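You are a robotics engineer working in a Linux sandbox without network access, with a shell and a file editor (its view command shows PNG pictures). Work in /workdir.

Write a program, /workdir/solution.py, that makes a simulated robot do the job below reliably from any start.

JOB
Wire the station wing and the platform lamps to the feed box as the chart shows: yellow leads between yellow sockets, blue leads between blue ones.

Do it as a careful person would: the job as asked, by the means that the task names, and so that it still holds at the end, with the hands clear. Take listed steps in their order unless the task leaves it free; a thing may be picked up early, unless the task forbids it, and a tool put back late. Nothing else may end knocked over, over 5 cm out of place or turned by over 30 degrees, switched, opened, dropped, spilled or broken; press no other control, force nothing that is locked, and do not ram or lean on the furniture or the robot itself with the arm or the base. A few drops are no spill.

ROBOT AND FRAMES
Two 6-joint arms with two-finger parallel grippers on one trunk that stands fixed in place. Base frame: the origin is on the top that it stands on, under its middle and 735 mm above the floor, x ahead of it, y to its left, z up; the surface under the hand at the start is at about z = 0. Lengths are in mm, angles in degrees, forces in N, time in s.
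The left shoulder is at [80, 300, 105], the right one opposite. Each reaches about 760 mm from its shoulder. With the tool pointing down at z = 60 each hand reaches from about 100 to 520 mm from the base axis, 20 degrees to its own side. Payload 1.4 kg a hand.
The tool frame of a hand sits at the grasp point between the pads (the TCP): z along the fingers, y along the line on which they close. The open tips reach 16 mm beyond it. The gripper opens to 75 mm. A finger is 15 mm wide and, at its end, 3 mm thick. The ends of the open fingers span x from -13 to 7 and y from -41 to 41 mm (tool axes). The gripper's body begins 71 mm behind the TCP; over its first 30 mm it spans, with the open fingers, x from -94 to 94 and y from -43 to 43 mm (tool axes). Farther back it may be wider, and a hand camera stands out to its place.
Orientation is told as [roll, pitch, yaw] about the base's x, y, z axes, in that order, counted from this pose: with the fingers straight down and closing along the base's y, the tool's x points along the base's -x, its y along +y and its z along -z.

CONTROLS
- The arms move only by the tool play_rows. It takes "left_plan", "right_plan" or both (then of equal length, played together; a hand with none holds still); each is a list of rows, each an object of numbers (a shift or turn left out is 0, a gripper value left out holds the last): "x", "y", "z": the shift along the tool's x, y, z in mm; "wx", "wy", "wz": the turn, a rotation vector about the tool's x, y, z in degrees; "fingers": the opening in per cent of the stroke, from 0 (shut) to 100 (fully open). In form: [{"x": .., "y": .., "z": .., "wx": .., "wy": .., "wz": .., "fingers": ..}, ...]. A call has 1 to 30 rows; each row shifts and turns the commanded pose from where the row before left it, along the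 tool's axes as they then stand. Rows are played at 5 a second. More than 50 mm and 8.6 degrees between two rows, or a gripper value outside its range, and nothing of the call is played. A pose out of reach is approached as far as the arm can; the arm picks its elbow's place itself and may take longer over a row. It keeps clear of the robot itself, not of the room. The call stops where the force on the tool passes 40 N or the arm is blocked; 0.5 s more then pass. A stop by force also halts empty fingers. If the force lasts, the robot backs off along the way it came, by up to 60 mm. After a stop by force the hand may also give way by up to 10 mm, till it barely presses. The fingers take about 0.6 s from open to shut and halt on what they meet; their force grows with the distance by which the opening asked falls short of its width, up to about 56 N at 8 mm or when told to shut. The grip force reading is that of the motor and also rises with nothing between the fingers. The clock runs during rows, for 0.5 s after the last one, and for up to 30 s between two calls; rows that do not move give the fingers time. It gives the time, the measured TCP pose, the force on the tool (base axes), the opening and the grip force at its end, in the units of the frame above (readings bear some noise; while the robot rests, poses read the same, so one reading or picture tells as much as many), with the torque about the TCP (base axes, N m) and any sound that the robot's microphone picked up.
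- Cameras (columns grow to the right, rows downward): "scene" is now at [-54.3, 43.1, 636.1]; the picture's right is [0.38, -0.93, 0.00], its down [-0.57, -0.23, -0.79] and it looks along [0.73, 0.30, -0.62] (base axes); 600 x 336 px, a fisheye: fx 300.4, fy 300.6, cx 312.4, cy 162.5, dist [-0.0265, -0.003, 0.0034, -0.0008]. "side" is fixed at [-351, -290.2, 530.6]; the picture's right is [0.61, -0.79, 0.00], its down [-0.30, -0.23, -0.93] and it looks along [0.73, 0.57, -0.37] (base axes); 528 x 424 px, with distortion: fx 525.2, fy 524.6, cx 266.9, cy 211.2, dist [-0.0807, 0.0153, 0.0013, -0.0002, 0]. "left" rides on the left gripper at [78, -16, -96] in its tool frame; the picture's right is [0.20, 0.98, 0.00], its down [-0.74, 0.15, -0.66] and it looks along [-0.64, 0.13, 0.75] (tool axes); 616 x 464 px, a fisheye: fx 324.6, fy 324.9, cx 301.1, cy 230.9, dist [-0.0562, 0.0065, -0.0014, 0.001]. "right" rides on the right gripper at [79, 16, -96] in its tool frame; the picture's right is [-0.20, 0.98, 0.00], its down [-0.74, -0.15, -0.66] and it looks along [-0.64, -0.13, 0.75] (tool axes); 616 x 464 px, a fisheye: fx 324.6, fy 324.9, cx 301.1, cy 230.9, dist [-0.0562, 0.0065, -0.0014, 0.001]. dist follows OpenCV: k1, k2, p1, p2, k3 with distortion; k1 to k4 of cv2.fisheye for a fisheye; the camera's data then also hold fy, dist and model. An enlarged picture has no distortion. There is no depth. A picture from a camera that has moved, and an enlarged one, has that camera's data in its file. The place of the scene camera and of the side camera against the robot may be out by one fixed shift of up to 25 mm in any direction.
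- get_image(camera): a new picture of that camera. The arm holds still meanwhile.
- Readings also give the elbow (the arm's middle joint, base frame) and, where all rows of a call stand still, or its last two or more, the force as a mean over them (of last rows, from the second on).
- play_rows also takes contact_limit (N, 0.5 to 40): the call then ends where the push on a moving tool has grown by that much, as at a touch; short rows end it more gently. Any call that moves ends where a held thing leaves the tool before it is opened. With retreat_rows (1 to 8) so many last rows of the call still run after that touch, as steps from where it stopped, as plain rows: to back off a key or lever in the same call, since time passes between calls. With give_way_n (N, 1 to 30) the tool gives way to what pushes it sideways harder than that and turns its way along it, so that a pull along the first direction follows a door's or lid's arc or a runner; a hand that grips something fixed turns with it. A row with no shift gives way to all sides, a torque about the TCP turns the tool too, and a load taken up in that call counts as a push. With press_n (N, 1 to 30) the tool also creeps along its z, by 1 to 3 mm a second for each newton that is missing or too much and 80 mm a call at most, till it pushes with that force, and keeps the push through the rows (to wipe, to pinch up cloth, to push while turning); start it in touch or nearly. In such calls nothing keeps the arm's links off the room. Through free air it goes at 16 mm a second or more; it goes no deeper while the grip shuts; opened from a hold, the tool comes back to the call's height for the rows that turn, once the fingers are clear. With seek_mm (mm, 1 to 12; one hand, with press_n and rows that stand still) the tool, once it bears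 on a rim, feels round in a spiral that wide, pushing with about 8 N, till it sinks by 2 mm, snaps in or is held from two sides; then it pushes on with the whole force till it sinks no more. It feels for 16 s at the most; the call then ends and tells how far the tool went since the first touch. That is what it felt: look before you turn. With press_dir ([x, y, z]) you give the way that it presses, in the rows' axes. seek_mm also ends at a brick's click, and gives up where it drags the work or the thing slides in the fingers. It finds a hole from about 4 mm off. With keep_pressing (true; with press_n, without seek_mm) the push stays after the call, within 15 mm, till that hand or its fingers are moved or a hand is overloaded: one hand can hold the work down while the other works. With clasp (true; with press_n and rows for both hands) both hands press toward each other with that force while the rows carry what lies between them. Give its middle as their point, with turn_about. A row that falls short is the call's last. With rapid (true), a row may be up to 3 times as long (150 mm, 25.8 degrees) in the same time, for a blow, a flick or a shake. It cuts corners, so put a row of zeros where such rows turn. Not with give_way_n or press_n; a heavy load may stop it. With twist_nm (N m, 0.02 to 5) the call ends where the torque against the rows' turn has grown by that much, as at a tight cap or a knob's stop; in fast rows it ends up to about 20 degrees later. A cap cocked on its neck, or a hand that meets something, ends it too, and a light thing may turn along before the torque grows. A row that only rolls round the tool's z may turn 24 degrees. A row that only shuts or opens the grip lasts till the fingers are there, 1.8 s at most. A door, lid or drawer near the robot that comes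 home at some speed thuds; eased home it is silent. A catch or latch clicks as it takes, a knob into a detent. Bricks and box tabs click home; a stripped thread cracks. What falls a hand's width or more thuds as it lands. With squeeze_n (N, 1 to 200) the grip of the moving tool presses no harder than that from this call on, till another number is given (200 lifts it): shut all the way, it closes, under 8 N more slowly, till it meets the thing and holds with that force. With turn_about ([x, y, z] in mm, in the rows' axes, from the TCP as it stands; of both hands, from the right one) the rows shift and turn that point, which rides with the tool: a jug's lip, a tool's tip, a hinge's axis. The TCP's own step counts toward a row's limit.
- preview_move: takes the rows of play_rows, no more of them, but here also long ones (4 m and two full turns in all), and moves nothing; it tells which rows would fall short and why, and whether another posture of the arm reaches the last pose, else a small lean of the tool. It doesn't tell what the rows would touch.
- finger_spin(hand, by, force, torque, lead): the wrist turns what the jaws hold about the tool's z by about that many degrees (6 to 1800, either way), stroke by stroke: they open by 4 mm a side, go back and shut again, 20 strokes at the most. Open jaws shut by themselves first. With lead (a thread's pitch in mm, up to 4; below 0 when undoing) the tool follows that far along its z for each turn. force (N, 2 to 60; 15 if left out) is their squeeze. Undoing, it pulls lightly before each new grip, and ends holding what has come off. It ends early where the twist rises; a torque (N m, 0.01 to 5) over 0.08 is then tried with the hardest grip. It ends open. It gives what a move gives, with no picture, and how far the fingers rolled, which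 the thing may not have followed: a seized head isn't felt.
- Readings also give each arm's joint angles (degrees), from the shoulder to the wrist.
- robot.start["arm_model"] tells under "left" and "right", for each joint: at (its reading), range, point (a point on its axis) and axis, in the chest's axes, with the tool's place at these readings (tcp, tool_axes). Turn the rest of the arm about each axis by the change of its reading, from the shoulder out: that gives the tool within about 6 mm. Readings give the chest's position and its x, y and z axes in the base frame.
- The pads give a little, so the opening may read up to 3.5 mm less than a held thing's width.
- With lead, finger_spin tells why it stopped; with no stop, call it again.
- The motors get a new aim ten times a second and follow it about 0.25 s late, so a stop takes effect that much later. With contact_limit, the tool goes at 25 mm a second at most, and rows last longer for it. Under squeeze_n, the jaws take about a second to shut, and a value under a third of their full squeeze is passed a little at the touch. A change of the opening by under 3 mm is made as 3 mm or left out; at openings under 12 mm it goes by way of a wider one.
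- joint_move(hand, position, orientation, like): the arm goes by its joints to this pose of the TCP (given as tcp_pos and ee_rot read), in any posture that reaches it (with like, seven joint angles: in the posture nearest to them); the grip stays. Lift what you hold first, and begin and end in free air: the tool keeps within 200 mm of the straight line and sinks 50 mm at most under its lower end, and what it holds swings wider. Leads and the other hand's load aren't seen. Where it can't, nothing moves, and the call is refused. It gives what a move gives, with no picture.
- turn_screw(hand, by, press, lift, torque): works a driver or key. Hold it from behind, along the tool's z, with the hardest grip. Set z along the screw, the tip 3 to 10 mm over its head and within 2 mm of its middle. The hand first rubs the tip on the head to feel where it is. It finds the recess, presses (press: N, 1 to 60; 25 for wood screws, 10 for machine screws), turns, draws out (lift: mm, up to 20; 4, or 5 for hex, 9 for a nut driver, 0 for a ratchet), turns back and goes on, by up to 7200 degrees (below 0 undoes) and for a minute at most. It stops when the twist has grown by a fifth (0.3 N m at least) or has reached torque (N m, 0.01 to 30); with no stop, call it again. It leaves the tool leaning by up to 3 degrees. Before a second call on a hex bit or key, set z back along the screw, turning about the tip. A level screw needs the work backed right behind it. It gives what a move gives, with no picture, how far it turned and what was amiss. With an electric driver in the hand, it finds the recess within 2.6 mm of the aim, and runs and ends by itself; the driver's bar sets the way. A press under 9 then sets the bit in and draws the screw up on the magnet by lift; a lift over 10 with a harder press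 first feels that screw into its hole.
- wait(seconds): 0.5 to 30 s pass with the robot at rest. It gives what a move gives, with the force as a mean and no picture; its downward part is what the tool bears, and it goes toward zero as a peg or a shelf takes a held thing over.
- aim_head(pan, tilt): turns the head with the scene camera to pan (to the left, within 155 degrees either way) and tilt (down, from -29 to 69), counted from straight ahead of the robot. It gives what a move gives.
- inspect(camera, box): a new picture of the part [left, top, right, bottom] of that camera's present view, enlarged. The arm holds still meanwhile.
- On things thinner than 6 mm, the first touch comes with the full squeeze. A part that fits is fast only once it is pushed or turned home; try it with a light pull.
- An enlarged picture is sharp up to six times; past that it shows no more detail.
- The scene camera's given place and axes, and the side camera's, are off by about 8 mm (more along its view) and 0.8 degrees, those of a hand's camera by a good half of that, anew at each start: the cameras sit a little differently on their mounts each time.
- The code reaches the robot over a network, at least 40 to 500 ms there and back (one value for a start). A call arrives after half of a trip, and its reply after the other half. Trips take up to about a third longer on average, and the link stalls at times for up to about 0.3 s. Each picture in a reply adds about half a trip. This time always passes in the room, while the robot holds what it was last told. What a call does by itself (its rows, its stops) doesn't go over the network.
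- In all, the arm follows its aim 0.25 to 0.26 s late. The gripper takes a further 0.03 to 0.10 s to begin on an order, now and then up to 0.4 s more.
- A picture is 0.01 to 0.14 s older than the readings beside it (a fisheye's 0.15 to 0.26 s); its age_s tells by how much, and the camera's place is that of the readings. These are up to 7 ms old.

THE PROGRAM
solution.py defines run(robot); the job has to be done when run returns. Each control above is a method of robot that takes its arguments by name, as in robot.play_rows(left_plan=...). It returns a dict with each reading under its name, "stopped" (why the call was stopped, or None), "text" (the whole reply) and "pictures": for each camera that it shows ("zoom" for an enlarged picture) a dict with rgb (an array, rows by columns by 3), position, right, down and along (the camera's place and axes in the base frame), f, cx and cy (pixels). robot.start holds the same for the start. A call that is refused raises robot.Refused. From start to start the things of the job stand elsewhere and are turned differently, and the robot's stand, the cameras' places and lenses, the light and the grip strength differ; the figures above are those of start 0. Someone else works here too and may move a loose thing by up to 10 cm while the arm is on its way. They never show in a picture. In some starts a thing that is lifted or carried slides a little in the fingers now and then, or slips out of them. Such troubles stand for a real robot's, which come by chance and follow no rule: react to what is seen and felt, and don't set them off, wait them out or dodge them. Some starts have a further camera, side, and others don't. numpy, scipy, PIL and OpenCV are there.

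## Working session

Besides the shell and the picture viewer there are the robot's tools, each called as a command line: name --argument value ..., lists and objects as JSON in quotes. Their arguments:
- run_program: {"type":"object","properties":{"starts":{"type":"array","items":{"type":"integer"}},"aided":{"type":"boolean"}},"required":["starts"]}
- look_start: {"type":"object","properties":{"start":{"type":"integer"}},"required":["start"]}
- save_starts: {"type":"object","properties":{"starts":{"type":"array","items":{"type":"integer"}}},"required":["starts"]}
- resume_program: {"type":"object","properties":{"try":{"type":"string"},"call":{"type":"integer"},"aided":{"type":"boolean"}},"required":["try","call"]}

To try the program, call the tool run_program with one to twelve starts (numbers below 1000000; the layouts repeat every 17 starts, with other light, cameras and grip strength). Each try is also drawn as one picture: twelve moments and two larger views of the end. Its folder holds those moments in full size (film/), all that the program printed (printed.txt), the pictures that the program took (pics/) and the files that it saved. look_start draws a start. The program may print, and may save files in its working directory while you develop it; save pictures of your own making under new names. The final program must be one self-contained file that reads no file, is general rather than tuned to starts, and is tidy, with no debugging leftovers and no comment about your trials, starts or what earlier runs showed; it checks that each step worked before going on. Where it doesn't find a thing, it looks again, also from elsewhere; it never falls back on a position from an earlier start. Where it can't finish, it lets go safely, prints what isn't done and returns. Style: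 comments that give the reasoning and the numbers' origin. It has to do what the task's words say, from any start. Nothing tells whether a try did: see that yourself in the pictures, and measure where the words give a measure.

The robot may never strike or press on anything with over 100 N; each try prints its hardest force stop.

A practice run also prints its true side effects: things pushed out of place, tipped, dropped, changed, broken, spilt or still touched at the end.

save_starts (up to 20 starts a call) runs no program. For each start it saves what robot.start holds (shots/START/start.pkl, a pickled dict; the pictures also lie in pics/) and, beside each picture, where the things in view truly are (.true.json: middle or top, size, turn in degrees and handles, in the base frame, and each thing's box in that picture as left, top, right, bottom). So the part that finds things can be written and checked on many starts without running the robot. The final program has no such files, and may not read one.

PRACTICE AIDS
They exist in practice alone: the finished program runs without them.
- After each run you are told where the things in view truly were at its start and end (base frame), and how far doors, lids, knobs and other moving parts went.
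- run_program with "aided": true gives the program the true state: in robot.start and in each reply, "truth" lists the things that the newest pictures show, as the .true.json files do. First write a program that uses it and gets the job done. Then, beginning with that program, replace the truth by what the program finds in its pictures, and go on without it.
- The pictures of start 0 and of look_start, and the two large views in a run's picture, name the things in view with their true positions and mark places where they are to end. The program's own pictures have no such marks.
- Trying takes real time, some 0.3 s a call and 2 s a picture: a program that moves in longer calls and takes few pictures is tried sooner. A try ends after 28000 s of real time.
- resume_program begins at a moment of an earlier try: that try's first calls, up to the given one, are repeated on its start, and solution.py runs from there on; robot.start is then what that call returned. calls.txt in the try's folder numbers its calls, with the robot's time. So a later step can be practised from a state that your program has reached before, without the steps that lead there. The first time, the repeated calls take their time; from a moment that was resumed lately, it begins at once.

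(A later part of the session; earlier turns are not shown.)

```bash
cd /workdir && cat src/p2_board.py
```

```text
# ---------------------------------------------------------------- the board
# All work is planned in the board's frame: x to the board's back, y to its left, z up,
# the origin on the table under the middle of the feed box's socket strip.
# The sizes were measured on enlarged pictures of the board.

PITCH, RING, TOP, DECK = 34.0, 8.15, 40.0, 8.05
FRONT, BACK, EDGE, END = -20.1, 26.1, -24.1, 309.0
STRIP, SMALL = 116.0, 38.05
PAIRS = {"STATION WING": 214.8, "LAMPS": 77.95, "TRACK": 0.0, "WING": -77.95, "PLATFORM": -214.8}
RED, GREEN, BLUE = np.eye(3)


def socket_place(pair, colour):
    """In each pair the yellow (+) socket is the left one."""
    return np.array([0, PAIRS[pair] + (PITCH if colour == "yellow" else -PITCH) / 2, TOP])


def socket_boxes():
    return [((FRONT, PAIRS[pair] - half, DECK), (BACK, PAIRS[pair] + half, TOP))
            for pair, half in (("STATION WING", SMALL), ("TRACK", STRIP), ("PLATFORM", SMALL))]


def solids():
    return np.array(socket_boxes() + [
        ((28, -59, 8), (101, 59, 50)),      # the feed box's case
        ((43, 182, 8), (123, 291, 110)),    # the station
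        ((48, -299, 8), (105, -129, 19)),   # the platform
    ], float)


class Edges:
    """Points on a thing's edges, each with the edge's direction, the direction that leads
    out of the thing, and the mix of colour channels that rises on the way out.
    A crease has no way out (0, 0, 0): there the mix may rise or fall."""

    def __init__(self, rows):
        self.points, self.along, self.out, self.mix = np.array(rows, float).reshape(-1, 4, 3).transpose(1, 0, 2)

    def part(self, keep):
        return Edges(np.stack([self.points, self.along, self.out, self.mix], 1)[keep])

    def in_picture(self, picture, camera):
        """The edge points' pixels and the outward normals there."""
        at = picture.pixels(camera, self.points)
        along = picture.pixels(camera, self.points + 0.05 * self.along) - at
        normal = unit(along[:, ::-1] * [-1, 1])
        out = picture.pixels(camera, self.points + 0.05 * self.out) - at
        return at, normal * np.where((out * normal).sum(1) < 0, -1, 1)[:, None]

    def find(self, picture, camera, reach):
        """Looks across each edge, up to `reach` pixels, for the step in colour that belongs to it.
        Gives the steps' pixels, the normals, which points are in view and which have a step."""
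        at, normal = self.in_picture(picture, camera)
        steps = np.arange(-reach - 3, reach + 4)
        line = at[:, None] + normal[:, None] * steps[:, None]
        aside = (normal[:, ::-1] * [-1.5, 1.5])[:, None]
        colours = sum(picture.sample(line + k * aside) for k in (-1, 0, 1)) / 3
        slope = gaussian_filter1d((colours * self.mix[:, None]).sum(-1), 1.0, axis=1, order=1)[:, 2:-2]
        slope = np.where(self.out.any(1)[:, None], slope, np.abs(slope))
        before, here, after = slope[:, :-2], slope[:, 1:-1], slope[:, 2:]
        steps = steps[3:-3]
        # The cameras' grain makes slopes of up to about 2 levels a pixel. Near steps are preferred.
        merit = np.where((here >= before) & (here > after) & (here > 2.5),
                         np.sqrt(np.abs(here)) / (1 + (steps / (0.6 * reach)) ** 2), 0)
        best = np.arange(len(at)), merit.argmax(1)
        bend = np.minimum(before[best] - 2 * here[best] + after[best], -1e-6)
        offset = steps[best[1]] + np.clip((before[best] - after[best]) / (2 * bend), -1, 1)
        in_view = picture.shows(at)
        return at + normal * offset[:, None], normal, in_view, in_view & (merit[best] > 0)


def edge_line(a, b, out, mix, count):
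    a, b = np.array(a, float), np.array(b, float)
    return [(a + (b - a) * s, unit(b - a), out, mix) for s in np.linspace(0.08, 0.92, count)]


def board_edges(eye):
    """The edges of the white boxes, the socket rings and the board that can be seen from `eye`.
    White has more blue than anything around it, but a blue ring stands out in red."""
    rows = edge_line((EDGE, -END, -0.8), (EDGE, END, -0.8), -EZ, BLUE, 60)  # with its shadow
    for (x0, y0, z0), (x1, y1, z1) in socket_boxes():
        count = int(8 + (y1 - y0) / 7)
        for x, z, out in ((x0, z1, -EX), (x1, z1, EX), (x0, z0, -EZ)):
            rows += edge_line((x, y0, z), (x, y1, z), out, -BLUE, count)
        for y, out in ((y0, -EY), (y1, EY)):
            rows += edge_line((x0, y, z1), (x1, y, z1), out, -BLUE, 8)
            if out[1] * (eye[1] - y) > 0:
                rows += edge_line((x0, y, z0), (x1, y, z0), -EZ, -BLUE, 6)
                rows += edge_line((x1, y, z0), (x1, y, z1), EX, -BLUE, 6)
            else:
                rows += edge_line((x0, y, z0), (x0, y, z1), out, -BLUE, 8)
    for pair in PAIRS:
        for colour, mix in (("yellow", BLUE), ("blue", RED)):
            rows += [(socket_place(pair, colour) + RING * towards(a), towards(a + 90), towards(a), mix)
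                     for a in np.arange(0, 360, 22.5)]
    edges = Edges(rows)
    return edges.part(~hidden(edges.points, eye))


def hidden(points, eye):
    """Which points have one of the board's solids between them and the eye."""
    sight = eye - points + 1e-9
    blocks = solids()
    a, b = (blocks[:, None, 0] + 0.4 - points) / sight, (blocks[:, None, 1] - 0.4 - points) / sight
    enter, leave = np.minimum(a, b).max(-1), np.maximum(a, b).min(-1)
    return ((leave > enter) & (leave > 0) & (enter < 1)).any(0)


def fit_edges(pictures, edges_from, camera_at, spread, reaches):
    """Finds the parameters x, near 0 within `spread`, at which a thing's edges lie on the pictures'.
    camera_at(x) is the camera's pose in the thing's frame; edges_from(eye) gives the edges.
    Gives x, the information that the pictures hold on x, and the share and number of edges that fit."""
    x, prior = np.zeros(len(spread)), np.diag(1 / np.square(spread, dtype=float))
    for reach in reaches:
        camera = camera_at(x)
        edges = edges_from(camera[:3, 3])
        if not len(edges.points):
            return x, 0 * prior, 0, 0
        matches, in_view = [], 0
        for picture in pictures:
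            found, normal, seen, good = edges.find(picture, camera, reach)
            matches.append((picture, edges.points[good], found[good], normal[good]))
            in_view += seen.sum()

        def misses(x):
            camera = camera_at(x)
            return np.concatenate([((p.pixels(camera, points) - found) * normal).sum(1)
                                   for p, points, found, normal in matches])

        scale = max(reach / 4, 0.5)
        for power in (1, 1, 2, 2):
            miss, slope = jacobian(misses, x)
            # Wrong matches lose their weight. Neighbours err alike, so four count as one.
            weight = (1 + (miss / scale) ** 2) ** -power / (4 * scale ** 2)
            information = slope.T @ (slope * weight[:, None])
            x = x - np.linalg.solve(information + prior, slope.T @ (weight * miss) + prior @ x)
    fitting = (np.abs(misses(x)) < 1.2).sum()
    return x, information, fitting / max(in_view, 1), fitting


def sweep_camera(picture, camera, span):
    """Turns the camera by up to `span` to where the board's edges lie best on the picture's."""
    edges = board_edges(camera[:3, 3])
    at, normal = edges.in_picture(picture, camera)
    near = picture.shows(at, -40)
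    at, normal, mix = at[near], normal[near], edges.mix[near]
    soft = cv2.GaussianBlur(picture.rgb, (0, 0), 2)
    slopes = np.pad(np.stack([cv2.Sobel(soft, -1, 1, 0), cv2.Sobel(soft, -1, 0, 1)], 2) / 8,
                    ((1, 1), (1, 1), (0, 0), (0, 0)))
    weights = (normal[:, :, None] * mix[:, None]).astype(np.float32)
    rays = picture.rays(np.eye(4), at)
    best = (-1, camera)
    for roll in np.arange(-4.5, 4.6, 1.5):
        for pan in np.arange(-span, span + 0.1, 0.6):
            turns = np.array([turn((tilt, pan, roll)) for tilt in np.arange(-span, span + 0.1, 0.6)])
            place = np.clip(np.round(picture.pixels(np.eye(4), rays @ turns)).astype(int) + 1, 0, picture.size + 1)
            score = np.clip((slopes[place[..., 1], place[..., 0]] * weights).sum((2, 3)), 0, 6).sum(1)
            if score.max() > best[0]:
                best = (score.max(), camera @ pose(turns[score.argmax()]))
    return best[1]


def track_board(pictures, camera, reaches=(12, 8, 5, 3, 3)):
    """The pose of a camera that is roughly at `camera`, from its pictures of the board."""
    x, information, share, count = fit_edges(pictures, board_edges, lambda x: nudged(camera, x),
                                             (3, 3, 3, 15, 15, 15), reaches)
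    return nudged(camera, x), information, share, count


def hue_of(colours):
    """Green against blue: about 1 above the table's on yellow and 1.1 below it on blue,
    0.25 above on the wooden board and 0.35 below on white and grey, whatever the light."""
    return np.log((colours[..., 1] + 6) / (colours[..., 2] + 6))


def board_guesses(picture):
    """Poses in the base frame at which the board's eight yellow and blue rings meet spots
    of those colours, best first."""
    cell, low = 2.0, np.array([0.0, -600.0])
    x, y = np.meshgrid(np.arange(low[0], 900, cell), np.arange(low[1], 1000, cell))
    hue = hue_of(picture.sample(picture.pixels(picture.read, np.stack([x, y, np.full(x.shape, TOP)], -1))))
    spot = cv2.GaussianBlur(hue, (0, 0), 1.5) - cv2.GaussianBlur(hue, (0, 0), 6)
    # The camera may be out by 25 mm in 600, which moves the outer rings by a ring's radius.
    spots = {colour: cv2.blur(cv2.dilate(np.clip(sign * spot, 0, 0.25), np.ones((5, 5))), (3, 3))
             for colour, sign in (("yellow", 1), ("blue", -1))}
    guesses = []
    for heading in np.arange(-120, 120, 1.0):
        score = sum(np.roll(spots[colour], -np.round(socket_place(pair, colour)[1] * towards(heading + 90)[1::-1] / cell)
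                            .astype(int), (0, 1)) for pair in PAIRS if pair != "TRACK" for colour in spots)
        best = np.unravel_index(score.argmax(), score.shape)
        guesses.append((score[best], pose(turn(heading * EZ), (x[best], y[best], 0))))
    kept = []
    for _, guess in sorted(guesses, key=lambda g: -g[0]):
        if all(np.abs(difference(guess, other)).max() > 12 for other in kept):
            kept.append(guess)
    return kept[:3]
```

```bash
cd /workdir && cat src/p3_arm.py
```

```text
# ---------------------------------------------------------------- the left arm
# The links' sizes are those of robot.start["arm_model"], turned to right angles.

ARM_FOOT = np.array([60.0, 300.0, 105.0])
JOINT_RANGE = np.array([[-148, 173], [-88, 118], [2, 175], [-88, 88], [2, 178], [-118, 118]], float)
WRIST_TO_TCP = np.array([44.0, 0.0, 166.3])
# Friction makes each joint stop this far short of its command, going up and going down.
LAG_UP = np.array([0.42, 1.1, 0.8, 1.5, 1.2, 0.9])
LAG_DOWN = np.array([0.40, 1.5, 1.3, 1.5, 1.3, 0.9])
STIFFNESS = np.radians([80, 80, 80, 10, 10, 10])  # N m for each degree of lag


def chain(q):
    """The joints' axes, a point on each, and the tool's pose, in the base frame."""
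    links = (((0, 0, 0), -EZ, 0), ((20, 0, 0), EY, 0), ((0, 0, 264), EY, 90),
             ((245, 0, 60), EY, 90), ((0, 0, -74), EX, 90), ((0, 0, 0), EZ, 0))
    axes, points, frame, place = [], [], np.eye(3), ARM_FOOT
    for angle, (offset, axis, zero) in zip(q, links):
        place = place + frame @ offset
        frame = frame @ turn(axis * (angle - zero))
        axes.append(frame @ axis)
        points.append(place)
    return np.array(axes), np.array(points), pose(frame @ DOWN, place + frame @ DOWN @ WRIST_TO_TCP)


def tool_at(q):
    return chain(q)[2]


def moves_at(q):
    """How the TCP moves for a degree of each joint."""
    axes, points, tool = chain(q)
    return np.radians(np.cross(axes, tool[:3, 3] - points))


def joints_for(tool):
    """The joint angles for a tool pose in the base frame, elbow up; beyond its reach the arm points there."""
    wrist = apply(tool, -WRIST_TO_TCP) - ARM_FOOT
    swing = heading_of(wrist)
    m = turn(-swing * EZ) @ tool[:3, :3] @ DOWN
    pitch, yaw, roll = np.arctan2(m[0, 2], m[2, 2]), np.arcsin(np.clip(-m[1, 2], -1, 1)), np.arctan2(m[1, 0], m[1, 1])
    out, up = np.hypot(wrist[0], wrist[1]) - 20 + 74 * np.sin(pitch), wrist[2] + 74 * np.cos(pitch)
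    upper, fore = 264.0, np.hypot(245, 60)
    span = np.clip(np.hypot(out, up), 20, upper + fore - 1e-6)
    elbow = np.pi - np.arccos((upper ** 2 + fore ** 2 - span ** 2) / (2 * upper * fore)) + np.arctan2(60, 245)
    shoulder = np.arctan2(out, up) - np.arccos((upper ** 2 + span ** 2 - fore ** 2) / (2 * upper * span))
    return np.r_[-swing, np.degrees([shoulder, elbow, pitch + np.pi - shoulder - elbow, yaw + np.pi / 2, roll])]


def raised(q, height):
    """The joint angles at which the shoulder alone has lifted the hand by that much."""
    return q + (0, height / moves_at(q)[1, 2], 0, 0, 0, 0)


def lead_for(q, point, force):
    """How far the commands must lead the joints to press with `force` at `point` (base frame)."""
    axes, points, _ = chain(q)
    return (axes * np.cross(point - points, force)).sum(1) / 1000 / STIFFNESS


def weight_torques(q):
    """Roughly the torque (N m) that the arm's weight puts on each joint; only its shape matters."""
    axes, points, tool = chain(q)
    middles = np.array([(points[1] + points[2]) / 2, (points[2] + points[3]) / 2, (points[3] + points[4]) / 2,
                        points[4], apply(tool, (-40, 0, -95))])
    weights = np.array([13.0, 10.0, 4.5, 4.0, 8.0]) * np.triu(np.ones((6, 5)), -1)
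    levers = (weights @ middles - weights.sum(1)[:, None] * points) / 1000
    return axes[:, 1] * levers[:, 0] - axes[:, 0] * levers[:, 1]


class Calibration:
    """Where the hand truly is for given readings: a Kalman filter, fed with the hand camera's
    views of the board. Its state holds each joint's zero error, sag under weight and play,
    the error of the camera's mount and the board's place."""

    ZERO, SAG, PLAY, MOUNT, BOARD = (slice(k, k + 6) for k in range(0, 30, 6))

    def __init__(self, mount, board):
        self.mount_read, self.board_seen = mount, board
        self.x = np.zeros(30)
        self.x[self.SAG] = (0, 0.04, 0.03, 0.35, 0.4, 0)
        self.x[self.PLAY] = (0.18, 0.03, 0.03, 0.12, 0.15, 0.12)
        self.covariance = np.diag(np.square([1, 1, 1.5, 3, 2.5, 2.5,
                                             1e-3, 0.04, 0.04, 0.2, 0.3, 1e-3,
                                             0.08, 0.04, 0.04, 0.1, 0.1, 0.1,
                                             0.6, 0.6, 0.6, 3, 3, 3,
                                             1, 1, 1.5, 20, 20, 8]))

    def mount(self, x=None):
        return nudged(self.mount_read, (self.x if x is None else x)[self.MOUNT])

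    def board(self, x=None):
        """The board's pose in the base frame."""
        return nudged(self.board_seen, (self.x if x is None else x)[self.BOARD])

    def errors(self, q, drive, x=None):
        """True minus read joint angles. `drive` is -1 to 1: which way each motor last pulled."""
        x = self.x if x is None else x
        return x[self.ZERO] + x[self.SAG] * weight_torques(q) - x[self.PLAY] * drive

    def tool(self, q, drive, x=None):
        return inverse(self.board(x)) @ tool_at(q + self.errors(q, drive, x))

    def joints(self, tool, drive=0.0):
        """The readings at which the tool truly has this pose in the board's frame."""
        q = joints_for(self.board() @ tool)
        return q - self.errors(q, drive)

    def limits(self, q):
        """The least and the greatest readings: a joint's range binds both its reading and its true angle."""
        errors = self.errors(q, 0.0)
        return JOINT_RANGE[:, 0] - np.minimum(errors, 0), JOINT_RANGE[:, 1] - np.maximum(errors, 0)

    def learn(self, miss_at, noise, gate=np.inf):
        """Takes in a measurement; miss_at(x) is how far it is from what the state x predicts."""
        x = self.x
        for _ in range(2):
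            miss, slope = jacobian(miss_at, x)
            miss = miss + slope @ (self.x - x)
            spread = slope @ self.covariance @ slope.T + noise
            gain = self.covariance @ slope.T @ np.linalg.inv(spread)
            x = self.x - gain @ miss
        surprise = np.sqrt(miss @ np.linalg.solve(spread, miss))
        if surprise < gate:
            self.x, self.covariance = x, self.covariance - gain @ slope @ self.covariance
        return surprise


def read_tool(reply):
    roll, pitch, yaw = reply["left_ee_rot"]
    return pose(turn(yaw * EZ) @ turn(pitch * EY) @ turn(roll * EX) @ DOWN, reply["left_tcp_pos"])


def rows_for(step, count):
    """So many rows that make this step, given in the tool's frame, along a straight line."""
    spin = turn_of(step) / count
    return [dict(zip(("x", "y", "z", "wx", "wy", "wz"), np.r_[turn(spin * k).T @ step[:3, 3] / count, spin].tolist()))
            for k in range(count)]


class Arm:
    """Moves the left arm by its joints, making up for their friction."""

    def __init__(self, robot):
        self.robot = robot
        self.snapped = False  # whether a plug was heard to go home
        self.adrift = False   # whether the commanded pose is known only roughly
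        self.note(robot.start)
        self.command = self.q.copy()

    def note(self, reply):
        self.reply = reply
        self.q = joints_for(read_tool(reply))
        self.width = reply["left_gripper_width"]
        self.snapped |= "snap" in reply["text"]
        say_if('heard' in reply["text"], '  HEARD', [l for l in reply["text"].split('\n') if 'heard' in l], reply['t'])
        return reply

    @property
    def drive(self):
        lag = self.command - self.q
        return np.clip(lag / np.where(lag > 0, LAG_UP, LAG_DOWN), -1, 1)

    def rows_to(self, commands):
        rows, last = [], tool_at(self.command)
        for target in map(tool_at, commands):
            step, last = inverse(last) @ target, target
            # Just inside the limits of a row, 50 mm and 8.6 degrees.
            rows += rows_for(step, int(max(np.linalg.norm(step[:3, 3]) / 48, np.linalg.norm(turn_of(step)) / 8.4)) + 1)
        return rows

    def reaches(self, commands):
        text = self.robot.preview_move(left_plan=self.rows_to(commands))["text"]
        return "short by" not in text

    def play(self, commands, rest=1):
        """Plays these joint commands, one row each, and `rest` rows that stand still."""
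        rows = self.rows_to(commands) + [{"x": 0}] * rest
        self.command = commands[-1]
        for k in range(0, len(rows), 30):
            reply = self.note(self.robot.play_rows(left_plan=rows[k:k + 30]))
            self.adrift |= bool(reply["stopped"]) or "out of reach" in reply["text"]
            say_if("out of reach" in reply["text"], 'NOTE', [l for l in reply["text"].split('\n') if 'out of reach' in l])
            if reply["stopped"]:
                say('STOPPED', reply["stopped"][:70], reply["t"], (self.command - self.q).round(1), reply["left_contact_force"])
                self.command = self.q.copy()
                return False
        return True

    def anchor(self):
        """Rows are steps from the commanded pose, which a stop or a pose out of reach shifts by an unknown
        amount. A joint move to where the hand is makes it known again; that needs free air."""
        q = np.clip(self.q, JOINT_RANGE[:, 0] + 1, JOINT_RANGE[:, 1] - 1)
        tool = tool_at(q)
        m = tool[:3, :3] @ DOWN
        angles = np.degrees([np.arctan2(m[2, 1], m[2, 2]), -np.arcsin(m[2, 0]), np.arctan2(m[1, 0], m[0, 0])])
        try:
            self.note(self.robot.joint_move(hand="left", position=tool[:3, 3].tolist(), orientation=angles.tolist(),
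                                            like=np.insert(q, 2, 0).tolist()))
            say('NOTE anchored', self.command - q, self.q - q)
            self.command, self.adrift = q, False
        except self.robot.Refused as why:
            say('NOTE anchor refused', why)
            pass  # the next move tries again from elsewhere

    def follow(self, path):
        """Leads the readings along a path of joint angles: each joint that is to move is commanded
        ahead by its lag."""
        commands, last, lead = [], self.q, np.clip(self.command - self.q, -LAG_DOWN, LAG_UP)
        for q in path:
            lead = np.where(q - last > 0.05, LAG_UP, np.where(q - last < -0.05, -LAG_DOWN, lead))
            commands.append(np.clip(q + lead, JOINT_RANGE[:, 0] + 0.3, JOINT_RANGE[:, 1] - 0.3))
            last = q
        return self.play(commands)

    def sweep(self, corners, degrees=6.0, mm=35.0):
        """Follows straight lines in joint space through the corners, at about that much a row."""
        corners = np.array([self.q, *corners])
        places = np.array([tool_at(q)[:3, 3] for q in corners])
        lengths = np.maximum(np.abs(np.diff(corners, axis=0)).max(1) / degrees,
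                             np.linalg.norm(np.diff(places, axis=0), axis=1) / mm)
        reached = np.r_[0, np.cumsum(lengths + 1e-6)]
        stops = np.linspace(0, reached[-1], int(reached[-1]) + 2)[1:]
        return self.follow(np.array([np.interp(stops, reached, angles) for angles in corners.T]).T)

    def grip(self, width, **options):
        self.note(self.robot.play_rows(left_plan=[{"fingers": min(width / 0.75, 100)}], **options))
        return self.width
```

```bash
cd /workdir && cat src/p4_plug.py src/p5_hand.py
```

```text
# ---------------------------------------------------------------- the plugs
# A plug's frame: the origin at the shoulder where the pin leaves the body, x towards the tip.
# Lying on the table it rests on a flat of its six-sided body, with z up.

PIN, AXIS_HEIGHT = 14.0, 5.6
MIDDLE = np.array([-13.5, 0.0, 0.0])  # of the body
BODY = ((0.0, 5.4), (-1.0, 6.43), (-25.0, 6.43), (-27.0, 4.93))  # x and the radius of the corners there
RELIEF = ((-27.0, 3.5), (-35.0, 2.3))
# Mixes of red, green and blue that are lower on a plug than on the table, the chart or a finger.
OUTSIDE = {"blue": np.array([1.0, 0.0, -0.6]), "yellow": np.array([0.0, -0.5, 1.0])}


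def lying(middle, heading):
    axes = turn(heading * EZ)
    return pose(axes, middle - axes @ MIDDLE)


def flat(plug):
    return lying(apply(plug, MIDDLE), heading_of(plug[:3, 0]))


def plug_edges(eye, colour):
    """The outline and the creases of a plug's body, and the outline of its relief, as seen from `eye`."""
    corners = np.array([[(x, r * np.cos(a), r * np.sin(a)) for a in np.radians(np.arange(0, 360, 60))]
                        for x, r in BODY])
    following = np.roll(corners, -1, 1)
    sides = unit(np.cross(corners[1:] - corners[:-1], following[:-1] - corners[:-1]))
    normals = np.concatenate([np.tile(EX, (1, 6, 1)), sides, np.tile(-EX, (1, 6, 1))])
    rows = []

    def add(a, b, first, second, count):
        facing = sum(normal @ unit(eye - a) > 0.03 for normal in (first, second))
        if facing:
            rows.extend(edge_line(a, b, *((first + second, OUTSIDE[colour]) if facing == 1 else (0 * EX, (1, 1, 1))), count))

    for k in range(6):
        add(corners[1, k], corners[2, k], normals[2, k], normals[2, k - 1], 24)
        for ring in range(4):
            add(corners[ring, k], following[ring, k], normals[ring, k], normals[ring + 1, k], 6)
    across = unit(np.cross(EX, eye))
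    for out in (across, -across):
        (x0, r0), (x1, r1) = RELIEF
        rows += edge_line(x0 * EX + r0 * out, x1 * EX + r1 * out, out, OUTSIDE[colour], 9)[2:]
    return Edges(rows)


def fit_plug(picture, camera, plug, colour, spread, clear=None):
    """Fits a plug's edges, starting from the pose `plug`; `spread` bounds its turns and shifts along
    its own axes. clear(points) tells which points are not hidden. Gives the pose and the share that fits."""
    def edges_from(eye, creases):
        edges = plug_edges(eye, colour)
        keep = edges.out.any(1) | creases
        return edges.part(keep if clear is None else keep & clear(apply(plug, edges.points)))

    def placed(x):
        return plug @ pose(place=MIDDLE) @ pose(turn(x[:3]), x[3:]) @ pose(place=-MIDDLE)

    # The creases lie close together and mislead from afar, so the outline comes first.
    mm = picture.focal[0] / np.linalg.norm(plug[:3, 3] - camera[:3, 3])
    for creases, reaches in ((False, (5 * mm, 4 * mm, 2 * mm, mm)), (True, (0.7 * mm, 0.4 * mm, 3, 3))):
        x, _, share, _ = fit_edges([picture], lambda eye: edges_from(eye, creases),
                                   lambda x: inverse(placed(x)) @ camera, spread, [max(int(r), 3) for r in reaches])
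        plug = placed(x)
    return plug, share


class TopView:
    """A map of the table at the height of a lying plug's axis, one cell to the mm, made from pictures.
    For each colour it holds how surely a cell has it."""

    def __init__(self, views, low, high):
        self.low = np.array(low[:2], float)
        x, y = np.meshgrid(np.arange(low[0], high[0]), np.arange(low[1], high[1]))
        points = np.stack([x, y, np.full(x.shape, AXIS_HEIGHT)], -1)
        self.seen, hue = np.zeros(x.shape, bool), np.zeros(x.shape, np.float32)
        for picture, camera in views:
            pixels = picture.pixels(camera, points)
            new = picture.shows(pixels) & ~self.seen
            hue[new] = hue_of(picture.sample(pixels, cv2.GaussianBlur(picture.rgb, (0, 0), 0.8)))[new]
            self.seen |= new
        table = hue[self.seen & (x < EDGE)]
        hue = np.where(self.seen, hue - np.median(table), 0) if len(table) else 0 * hue
        self.colour = {"yellow": np.clip((hue - 0.25) / 0.25, 0, 1).astype(np.float32),
                       "blue": np.clip((-hue - 0.5) / 0.3, 0, 1).astype(np.float32)}
        on_table = (x < EDGE) | (np.abs(y) > END)
        self.cells = {colour: points[(strength > 0.5) & on_table] - 2 * EZ for colour, strength in self.colour.items()}

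    def clutter(self, tool, own, colour, margin=3):
        """The area (mm^2) of cords and plugs that fingers at this pose would come down on or sweep up,
        not counting the plug of this colour that lies at `own` and the start of its cord."""
        area = 0
        for kind, points in self.cells.items():
            points = points[np.abs(points - tool[:3, 3]).max(1) < 60]
            local = apply(inverse(own), points)
            foreign = (np.abs(local[:, 1]) > 8.5) | (local[:, 0] > 3) | (local[:, 0] < -55) | (kind != colour)
            points = apply(inverse(tool), points[foreign])
            points[:, 1] = np.maximum(np.abs(points[:, 1]) - OPEN / 2, 0)
            area += (outside(points, 0) < margin).sum()
        return area

    def plugs(self, colour, least=0.6):
        """The poses of the lying plugs of this colour, best match first."""
        grid = np.stack(np.meshgrid(*[np.arange(-26, 27)] * 2), -1)
        scores = []
        headings = np.arange(0, 360, 10)
        for heading in headings:
            along = grid @ towards(heading)[:2] + MIDDLE[0]
            across = np.abs(grid @ towards(heading + 90)[:2])
            parts = ((1.0, -26, -1, 0, 5), (0.35, -37, -28, 0, 2.2),                 # body and relief
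                     (-0.5, -26, 0, 9.5, 13), (-0.5, 1.5, 8, 0, 6), (-0.25, -39, -32, 6, 9))  # bare around
            masks = [(w, (along > a) & (along < b) & (across >= c) & (across < d)) for w, a, b, c, d in parts]
            kernel = sum(w * mask / mask.sum() for w, mask in masks) / 1.35
            scores.append(cv2.filter2D(self.colour[colour], -1, kernel.astype(np.float32)))
        best, which, found = np.max(scores, 0), np.argmax(scores, 0), []
        while best.max() > least:
            row, column = np.unravel_index(best.argmax(), best.shape)
            axes = turn(headings[which[row, column]] * EZ)
            found.append((pose(axes, np.r_[self.low + (column, row), AXIS_HEIGHT] - axes @ MIDDLE), best.max()))
            ends = [tuple(np.round((column, row) + k * axes[:2, 0]).astype(int).tolist()) for k in (-14, 14)]
            cv2.line(best, *ends, 0, 15)
        return found


# ---------------------------------------------------------------- the hand and its camera

PARKED = np.array([0, -35, 85, 55, 90, 0.0])  # folded back, out of the head camera's view
SCENERY = np.concatenate([solids(), [
    ((EDGE, -END, 0), (135, END, DECK)),      # the board itself
    ((70, -290, 0), (88, -140, 75)),          # the platform's lamps
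    ((135, -330, 0), (400, 330, 290)),        # the chart that leans behind the board
]])


@lru_cache
def gripper(width):
    """The gripper, opened that wide, as convex parts in the tool's frame. A finger is slim for 30 mm and
    then flares; its front edge is straight, and its back edge slopes to the corner of the body."""
    sections = ((16, -8, 3), (-14, -39, 8), (-66, -94, 25))  # z, the back edge's x, the thickness
    fingers = [[(x, side * (width / 2 + out), z) for z, back, thick in pair for x in (7, back) for out in (0, thick)]
               for pair in (sections[:2], sections[1:]) for side in (-1, 1)]
    blocks = (product((-94, 10), (-45, 45), (-66, -110)),     # the body
              product((-80, -8), (-35, 35), (-110, -210)),    # the wrist
              product((77, 113), (-34, 2), (-102, -138)))     # the camera
    return [ConvexHull(list(corners)) for corners in (*fingers, *blocks)]


def outside(points, width):
    """About how far points, given in the tool's frame, lie outside the gripper."""
    return np.min([(points @ part.equations[:, :3].T + part.equations[:, 3]).max(-1) for part in gripper(round(width))], 0)


def clearance(tool, width, points):
    near = apply(inverse(tool), points)
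    return outside(near[(np.abs(near) < (130, 70, 220)).all(1)], width).min(initial=20)


def tops_of(blocks):
    """Points all over the blocks' tops, which are what a hand from above would meet."""
    return np.array([(x, y, z1) for (x0, y0, _), (x1, y1, z1) in blocks
                     for x in np.linspace(x0, x1, int((x1 - x0) / 8) + 2) for y in np.linspace(y0, y1, int((y1 - y0) / 4) + 2)])


def skin_of(plugs):
    """Points on the surface of these plugs."""
    ring = [(x, r * np.cos(a), r * np.sin(a)) for x, r in ((PIN, 2), (7, 2), *product(range(-24, 1, 4), [6.2]), *RELIEF)
            for a in np.radians(np.arange(0, 360, 60))]
    return np.array([apply(plug, ring) for plug in plugs]).reshape(-1, 3)


def standing(socket, heading=0.0):
    """The pose of a plug that is home in this socket, for a hand that points along `heading`."""
    return pose(turn(heading * EZ) @ turn(90 * EY) @ turn(180 * EX), socket)


class Hand:
    """The left hand in the board's frame: where it is, how it gets somewhere and what it sees."""

    def __init__(self, robot, arm, board):
        self.robot, self.arm = robot, arm
        self.lens = Picture(robot.start["pictures"]["left"])
        self.calibration = Calibration(inverse(read_tool(robot.start)) @ self.lens.read, board)
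        self.scenery = tops_of(SCENERY[:-1])
        self.taken = []  # the sockets in which plugs stand

    def tool(self):
        return self.calibration.tool(self.arm.q, self.arm.drive)

    def camera(self):
        return self.tool() @ self.calibration.mount()

    def room(self, tool):
        """How far the tightest joint is from its end. The elbow is stretched at 14 degrees, and beyond 152
        it folds the hand against the arm's own foot."""
        q = self.calibration.joints(tool)
        low, high = self.calibration.limits(q)
        return min((q - low).min(), (high - q).min(), (q[2] - 14.1) / 4, 152 - q[2])

    def stretch(self, q):
        """With the elbow bent by less than 55 degrees, the hand lies up to 15 mm short of where the
        calibration has it. Gives about that many mm."""
        return 0.4 * max(55 - q[2], 0)

    def foot(self):
        return apply(inverse(self.calibration.board()), ARM_FOOT)

    def corrected(self, goal, tool, wanted, gain=1.0):
        """The joint angles to aim at instead of `goal`, which has brought the tool to `tool` and not to `wanted`.
        Where a joint of the wrist is at its end, the first three keep the place right at the cost of the turn."""
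        board = self.calibration.board()
        goal = goal + gain * (joints_for(board @ wanted) - joints_for(board @ tool))
        low, high = self.calibration.limits(goal)
        within = np.clip(goal, low + 2, high - 2)
        moves = moves_at(within)
        within[:3] += np.linalg.solve(moves[:3] @ moves[:3].T + 0.2 * np.eye(3), moves[:3] @ ((goal - within) @ moves))
        within[2] = max(within[2], 18)
        return within

    def shift(self, by, mm=10):
        """Moves the tool along a straight line, at about so many mm a row."""
        tool = self.tool()
        return self.arm.sweep([self.corrected(self.arm.q, tool, shifted(tool, by * k / 3)) for k in (1, 2, 3)], mm / 5, mm)

    def rising(self, tool):
        """How a thing that the hand holds at this pose moves for each mm that the shoulder alone lifts it."""
        axes, points, _ = chain(self.arm.q)
        board = self.calibration.board()
        move = np.cross(axes[1], apply(board, tool[:3, 3]) - points[1]) @ board[:3, :3]
        return move / move[2]

    def give(self):
        """How many mm the shoulder gives way to a newton on the fingertips."""
        return np.degrees(moves_at(self.arm.q)[1, 2]) ** 2 / 1000 / np.degrees(STIFFNESS[1])

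    def sink(self, by):
        """Lets the hand down with the shoulder alone, which is exact, since friction holds the other joints."""
        return self.arm.follow([raised(self.arm.q, -by * k / 3) for k in (1, 2, 3, 3)])

    def obstacles(self, loose=()):
        """Points on the board, on the plugs that stand in it and on these loose ones."""
        return np.concatenate([self.scenery, skin_of([*map(standing, self.taken), *loose])])

    def past_fingers(self, points):
        """Which of these points the fingers do not hide from the hand's camera."""
        points = apply(inverse(self.tool()), points)[:, None]
        sights = points + (self.calibration.mount()[:3, 3] - points) * np.linspace(0.01, 0.6, 24)[:, None]
        return outside(sights, self.arm.width).min(1) > 0.5

    def picture(self):
        return Picture(self.robot.get_image(camera="left")["pictures"]["left"])

    def enlarged(self, camera, points):
        return Picture(self.robot.inspect(camera="left", box=self.lens.box(camera, points))["pictures"]["zoom"])

    def look(self, sweeps=(0, 4), least=0.55):
        """Takes a picture and learns from the board in it. Gives the picture, the camera's pose,
        and whether the board bore that pose out."""
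        calibration, q, drive, picture = self.calibration, self.arm.q, self.arm.drive, self.picture()
        for span in sweeps:
            camera = sweep_camera(picture, self.camera(), span) if span else self.camera()
            camera, information, share, count = track_board([picture], camera, (12, 12, 8, 8, 5, 3, 3))
            noise = np.linalg.inv(information + np.eye(6) * 1e-3) + np.diag(np.repeat([0.15, 0.6 + self.stretch(q)], 3) ** 2)
            say('  look', span, difference(camera, self.camera()).round(1), round(share, 2), count)
            if share > least and count > 80 and calibration.learn(
                    lambda x: difference(calibration.tool(q, drive, x) @ calibration.mount(x), camera), noise, 7) < 7:
                return picture, camera, True
        return picture, self.camera(), False

    def travel(self, q, margin=40):
        """Goes to the joint angles q. Wherever the straight way would pass less than `margin` over the
        table, the scenery or the arching cords of standing plugs, the shoulder lifts the whole arm."""
        if self.arm.adrift:
            self.arm.anchor()
        start = self.arm.q
        points = np.concatenate([((part.points[:, None] + part.points) / 2)[np.triu_indices(8)]
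                                 for part in gripper(round(self.arm.width))])
        blocks = np.concatenate([SCENERY] + [[(socket - 50, socket + (50, 50, 65))] for socket in self.taken])

        def lift_at(joints):
            for lift in np.arange(0, 60, 1.5):
                p = apply(self.calibration.tool(joints - lift * np.eye(6)[1], 0), points)
                over = ((p[:, None, :2] > blocks[:, 0, :2] - 12) & (p[:, None, :2] < blocks[:, 1, :2] + 12)).all(-1)
                if (p[:, 2] - (over * blocks[:, 1, 2]).max(1)).min() > margin:
                    break
            return lift

        way = np.linspace(start, q, 13)
        lifts = np.array([lift_at(joints) for joints in way])
        way[:, 1] -= np.max([lift - 3 * np.abs(np.arange(13) - k) for k, lift in enumerate(lifts)], 0)
        arrived = self.arm.sweep([*way, q])
        if arrived and self.arm.adrift:
            self.arm.anchor()
        return arrived

    def arrive(self, q, steeply=True):
        """Joints that stick cannot make small steps, but they do stop within a millimetre of the same
        place after the same run-up. So every fine move starts from about a degree back. The wrist turns
        against the shoulder's swing to keep the fingers in line, and against the elbow to come down steeply."""
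        moves = moves_at(q)
        way = np.array([0.7, 1, 0.8, -1.4 if steeply else 1.2, -1.2 * np.sign(moves[4] @ moves[0]), 1.2])
        start, back = self.arm.q, q - way
        count = int(np.abs(back - start).max() / 2.5) + 1
        return self.arm.follow([*np.linspace(start, back, count + 1)[1:], *np.linspace(back, q, 4)])

    def calibrate(self):
        """Looks at the board from a few postures. The first is high, since the head camera's idea of
        the board's place may be 30 mm out and the hand's readings 6 degrees."""
        learnt = 0
        for place, aside, tilt in (((-90, 0, 200), 0, 10), ((-80, 90, 140), -20, 50), ((-80, -90, 140), 25, 20),
                                   ((-110, 40, 150), -60, 10), ((-120, -40, 220), 20, 30), ((-100, 0, 130), 50, 40)):
            heading = heading_of(place - self.foot()) + aside
            tools = [pose(turn(heading * EZ) @ turn(-t * EY) @ DOWN, place) for t in range(tilt, 70, 5)]
            tools = [tool for tool in tools if self.room(tool) > 4]
            if tools and self.travel(self.calibration.joints(tools[0]), 60):
                learnt += self.look((0, 5, 14), 0.68)[2]
            if learnt == 4:
                break
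        say('cal', self.calibration.x)
        return learnt >= 2
```

```bash
cd /workdir && cat src/p6_survey.py src/p8_job.py
```

```text
# ---------------------------------------------------------------- the view from the head

class Survey:
    """Finds the board and the loose plugs with the head's camera while the arm is parked."""

    def __init__(self, robot):
        self.robot, self.board, self.camera = robot, None, None

    def picture(self):
        return Picture(self.robot.get_image(camera="scene")["pictures"]["scene"])

    def enlarged(self, wide, points, least=50):
        return Picture(self.robot.inspect(camera="scene", box=wide.box(self.camera, points, least))["pictures"]["zoom"])

    def find_board(self):
        for pan, tilt in ((25, 52), (55, 45), (-5, 45), (25, 35), (85, 45), (-35, 45)):
            self.robot.aim_head(pan=pan, tilt=tilt)
            self.robot.wait(seconds=0.5)
            wide = self.picture()
            for guess in board_guesses(wide):
                self.camera, _, share, count = track_board([wide], inverse(guess) @ wide.read, (6, 4, 3, 3))
                # On the board itself three quarters of the edges fit, elsewhere less than half.
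                if share > 0.6 and count > 300:
                    close = [self.enlarged(wide, [(-30, y - 110, 0), (30, y + 110, TOP)]) for y in (-170, 0, 170)]
                    self.camera = track_board(close, self.camera, (8, 5, 3, 3))[0]
                    seen = wide.read @ inverse(self.camera)
                    self.board = pose(turn(heading_of(seen[:3, 0]) * EZ), seen[:3, 3] * (1, 1, 0))
                    return True
        return False

    def depth(self, socket, colour, tag='depth'):
        """How deep a plug stands in this socket, and the share of its edges that bear that out."""
        close = self.enlarged(self.picture(), [socket + 15 * EZ])
        camera = track_board([close], self.camera, (5, 3, 3))[0]
        fits = [fit_plug(close, camera, shifted(standing(socket, heading), (PIN - depth) * EZ), colour, (10, 1, 1, 2, 0.6, 0.6))
                for depth, heading in product((PIN, 9.5, 5), (0, 20, 40))]
        plug, share = max(fits, key=lambda fit: fit[1])
        say('  ' + tag.upper(), socket[1], round(TOP + PIN - plug[2, 3], 1), round(share, 2), [(round(TOP + PIN - p[2, 3]), round(s, 2)) for p, s in fits])
        dump(tag, close, camera=camera, socket=socket, colour=colour)
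        return TOP + PIN - plug[2, 3], share

    def plugs(self):
        """For each colour what looks like loose plugs, best first, each with its pose and a mark that is over 1.5
        for most plugs and under 1.25 for crossing cords; and a map of the table."""
        low, high = (-450, -520), (60, 520)
        wide = self.picture()
        rough, close = TopView([(wide, self.camera)], low, high), []
        for colour in OUTSIDE:
            for plug, _ in rough.plugs(colour, 0.3)[:12]:
                middle = apply(plug, MIDDLE)
                if middle[0] < EDGE + 5 and not any(p.shows(p.pixels(self.camera, middle), 110) for p in close):
                    close.append(self.enlarged(wide, [middle]))
        top = TopView([(p, self.camera) for p in close + [wide]], low, high)
        found = {colour: [] for colour in OUTSIDE}
        for colour in OUTSIDE:
            fits = []
            for plug, score in top.plugs(colour)[:12]:
                middle, heading = apply(plug, MIDDLE), heading_of(plug[:3, 0])
                showing = [p for p in close if p.shows(p.pixels(self.camera, middle), 50)]
                if showing and middle[0] < EDGE + 5:
                    plug, share = max((fit_plug(showing[0], self.camera, lying(middle, heading + by) @ pose(turn(roll * EX)),
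                                                colour, (3, 3, 10, 5, 5, 1)) for by in (0, 180) for roll in (0, 30)),
                                      key=lambda fit: fit[1])
                    say('  survey', colour, round(score, 2), round(share, 2), apply(plug, MIDDLE).round(0), round(heading_of(plug[:3, 0])), 'FLIP' * int(plug[:3, 0] @ towards(heading) < 0))
                    fits.append((flat(plug), score + share))
            for plug, mark in sorted(fits, key=lambda fit: -fit[1]):
                if mark > 1.15 and all(np.linalg.norm(apply(plug, MIDDLE) - apply(other, MIDDLE)) > 11 for other, _ in found[colour]):
                    found[colour].append((plug, mark))
        dump('survey', self.enlarged(wide, [(-250, -330, 0), (-250, 330, 0), (60, -330, 100), (60, 330, 100)]), camera=self.camera)
        return found, top


# ---------------------------------------------------------------- the job

CHART = (("STATION WING", "WING"), ("PLATFORM", "LAMPS"))


def gap(a, b):
    """How unlike two poses of a plug are, in mm; a degree counts as half of one."""
    return (np.linalg.norm(apply(a, MIDDLE) - apply(b, MIDDLE))
            + abs(wrapped(heading_of(a[:3, 0]) - heading_of(b[:3, 0]))) / 2)


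class End:
    """One end of a lead, and the socket that it is meant for."""

    def __init__(self, plug, pair, colour):
        self.plug, self.seen = plug, True  # where its plug was last seen lying, and whether that was just now
        self.pair, self.socket = pair, socket_place(pair, colour)
        self.depth = None  # how deep the plug stands in the socket; None while it is loose
        self.tries, self.failed = 0, []  # how often it was gone for, and the grips that came to nothing

    @property
    def at_feed_box(self):
        return abs(self.socket[1]) < STRIP


class Lead:
    def __init__(self, colour, plugs, pairs):
        """Seen along the plugs, the left one goes to the left socket; the other way round,
        the cord would twist into a loop over the sockets."""
        plugs = plugs if apply(inverse(plugs[0]), plugs[1][:3, 3])[1] < 0 else plugs[::-1]
        self.colour, self.handled = colour, False
        self.ends = [End(plug, pair, colour) for plug, pair in zip(plugs, sorted(pairs, key=PAIRS.get, reverse=True))]

    @property
    def loose(self):
        return [end for end in self.ends if end.depth is None]

    @property
    def anchor(self):
        """Where its cord is fast, if anywhere."""
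        return next((end.socket for end in self.ends if end.depth is not None), None)

    def unlikeness(self, plugs):
        """How unlikely it is that its loose plugs now lie there (None: are not seen). A lead that the hand has
        left alone lies as before, or was shifted as a whole; the square root lets one plug go far."""
        before = [end.plug for end in self.loose]
        cost = sum(15 if new is None else np.sqrt(gap(new, old)) * (0.5 if self.handled else 1)
                   for new, old in zip(plugs, before))
        if len(plugs) == 2 and plugs[0] is not None and plugs[1] is not None:
            cost = min(cost, 7 + 2 * np.sqrt(gap(plugs[0] @ inverse(before[0]) @ before[1], plugs[1])))
        return cost


def pair_up(colour, plugs):
    """The two leads of a colour. A lead is laid out doubled, with its plugs side by side.
    The one whose cord lies farther left goes to the station, which is on the left."""
    def apart(a, b):
        return min(gap(a @ pose(place=(0, side, 0)), b) for side in (-40, 40))

    order = min(permutations(plugs, 4), key=lambda p: apart(*p[:2]) + apart(*p[2:]))
    couples = sorted((order[:2], order[2:]), key=lambda couple: -apply(couple[0], (-150, 0, 0))[1])
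    return [Lead(colour, couple, pairs) for couple, pairs in zip(couples, CHART)]


class Job:
    def __init__(self, robot):
        self.robot, self.arm, self.survey = robot, Arm(robot), Survey(robot)
        self.hand = self.picker = self.plugger = self.top = None
        self.leads = []

    def park_right_hand(self):
        """The right hand has no part in the job; it goes up and back, clear of the cords."""
        start = self.robot.start
        roll, pitch, yaw = start["right_ee_rot"]
        tool = pose(turn(yaw * EZ) @ turn(pitch * EY) @ turn(roll * EX) @ DOWN, start["right_tcp_pos"])
        step = inverse(tool) @ pose(turn(-30 * EY) @ DOWN, (310, -300, 300))
        count = int(max(np.linalg.norm(step[:3, 3]) / 30, np.linalg.norm(turn_of(step)) / 6)) + 1
        self.robot.play_rows(right_plan=rows_for(step, count))

    def prepare(self):
        self.park_right_hand()
        q = self.arm.q
        self.arm.sweep([np.r_[q[0], PARKED[1:]], PARKED])
        if not self.survey.find_board():
            raise Trouble("the board was not found")
        say('board', self.survey.board[:3, 3], heading_of(self.survey.board[:3, 0]))
        self.hand = Hand(self.robot, self.arm, self.survey.board)
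        self.picker = Picker(self.hand)
        self.plugger = Plugger(self.picker)
        if not self.hand.calibrate():
            raise Trouble("the hand's camera did not find the board")

    def look(self):
        """Finds the loose plugs anew and tells each to its lead."""
        self.hand.travel(PARKED)
        found, self.top = self.survey.plugs()
        for colour, candidates in found.items():
            leads, plugs = [lead for lead in self.leads if lead.colour == colour], [plug for plug, _ in candidates]
            if not leads:
                self.leads += pair_up(colour, plugs[:4]) if len(plugs) >= 4 else []
                continue
            first, count = len(leads[0].loose), sum(len(lead.loose) for lead in leads)
            order = min(permutations((plugs + [None] * count)[:count]),
                        key=lambda p: leads[0].unlikeness(p[:first]) + leads[1].unlikeness(p[first:]))
            for end, plug in zip(leads[0].loose + leads[1].loose, order):
                end.seen = plug is not None
                end.plug = plug if end.seen else end.plug
            for lead in leads:
                lead.handled &= not all(end.seen for end in lead.loose)

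    def lying(self):
        return [(lead, end) for lead in self.leads for end in lead.loose if end.seen]

    def obstacles(self, end):
        return self.hand.obstacles(other.plug for _, other in self.lying() if other is not end)

    def turn_of_hand(self, end):
        """The heading that the hand should have at this end's socket. A plug's cord arches to the hand's side,
        along the feed box, and would come down on the other pair's sockets. So the pair that is filled first
        gets a hand turned by 40 degrees, which lays its cords to the front: the one that the arm can reach so."""
        wish = 40 * np.sign(heading_of(-self.hand.foot()))
        return wish if end.at_feed_box and wish * end.socket[1] < 0 else 0

    def rank(self, lead, end):
        """The order of the ends. Those for the station and the platform come first, nearest the board first,
        while no cords hang there. At the feed box each pair is filled from the middle outwards."""
        if not end.at_feed_box:
            return -0.6 * max(other.plug[0, 3] for other in lead.loose)
        return 300 + 120 * (self.turn_of_hand(end) == 0) + 1.5 * abs(end.socket[1])

    def choose(self):
        """The next plug to take."""
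        options = []
        for lead, end in sorted(self.lying(), key=lambda pair: self.rank(*pair)):
            cost = self.rank(lead, end) + 12 * end.tries ** 2
            if end.tries < 10 and all(cost < option[0] for option in options):
                obstacles = self.obstacles(end)
                effort, grip, leeway = self.picker.best_grip(end.plug, lead.colour, obstacles, self.top, end.failed)
                say('    option', lead.colour, end.pair, apply(end.plug, MIDDLE).round(0), round(heading_of(end.plug[:3, 0])), round(cost), np.round(effort), grip, round(leeway, 1))
                if grip is not None:
                    options.append((cost + min(effort, 200) / 5, lead, end, grip, leeway, obstacles))
        return min(options, key=lambda option: option[0])[1:] if options else None

    def lay_down(self, lead, plug, obstacles):
        """Ends a step that went wrong: whatever is in the fingers goes back onto the table."""
        picker = self.picker
        try:
            if picker.held is not None:
                picker.put_down(picker.free_place(plug, lead.colour, (TILT, False, 0), obstacles, self.top, lead.anchor), hold())
        except Trouble:
            pass
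        picker.let_go()

    def make_room(self, end, leeway):
        """Nudges this end's plug or a neighbour, if that gives the fingers more room; tells whether it did."""
        def leeway_after(moved, way):
            plugs = {other: shifted(other.plug, -way * (other is moved) * EX) for _, other in self.lying()}
            plug, obstacles = plugs.pop(end), self.hand.obstacles(plugs.values())
            return max(self.picker.leeway(plug, hold(tilt), obstacles) for tilt in TILTS)

        options = [(min(leeway_after(other, way), 9) - way / 20, lead, other, way)
                   for lead, other in self.lying() if np.linalg.norm((other.plug - end.plug)[:3, 3]) < 50
                   for way in (6, 9, 12, 15, 20)]
        after, lead, other, way = max(options, key=lambda option: option[0])
        if after > leeway + 1:
            lead.handled = True
            self.picker.nudge(other.plug, lead.colour, way, self.obstacles(other))
        return after > leeway + 1

    def plug_in(self, lead, end, grip, leeway, obstacles):
        say('PLUG', lead.colour, end.pair, apply(end.plug, MIDDLE).round(0), round(heading_of(end.plug[:3, 0])), grip, round(leeway, 1), self.arm.reply['t'])
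        say_if(False, dump('before', self.survey.enlarged(self.survey.picture(), [end.socket]), camera=self.survey.camera, socket=end.socket))
        end.tries += 1
        lead.handled = True
        try:
            if leeway < 2.5 and self.make_room(end, leeway):
                return
            if not self.picker.take(end.plug, lead.colour, grip, obstacles, self.top, lead.anchor):
                return
            snapped = self.plugger.insert(end.socket, lead.colour, self.turn_of_hand(end))
        except Trouble as trouble:
            say('TROUBLE', trouble)
            if self.picker.held is None:
                end.failed.append(grip)
            return self.lay_down(lead, end.plug, obstacles)
        self.hand.taken.append(end.socket)
        self.hand.travel(PARKED)
        end.depth = self.survey.depth(end.socket, lead.colour)[0]
        if not snapped:
            try:
                self.plugger.seat(end.socket, lead.colour, end.depth)
            except Trouble as trouble:
                say('TROUBLE', trouble)
            self.hand.travel(PARKED)
            end.depth = self.survey.depth(end.socket, lead.colour)[0]

    def work(self):
        self.look()
        while (choice := self.choose()) and self.arm.reply['t'] < LIMIT:
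            self.plug_in(*choice)
            self.look()
        say('FINAL')
        print([(end.pair[:1] + lead.colour[0], end.depth and round(float(self.survey.depth(end.socket, lead.colour)[0]), 1)) for lead in self.leads for end in lead.ends])


def run(robot):
    job = Job(robot)
    try:
        job.prepare()
        job.work()
    except Trouble as trouble:
        print("Not done:", trouble)
```

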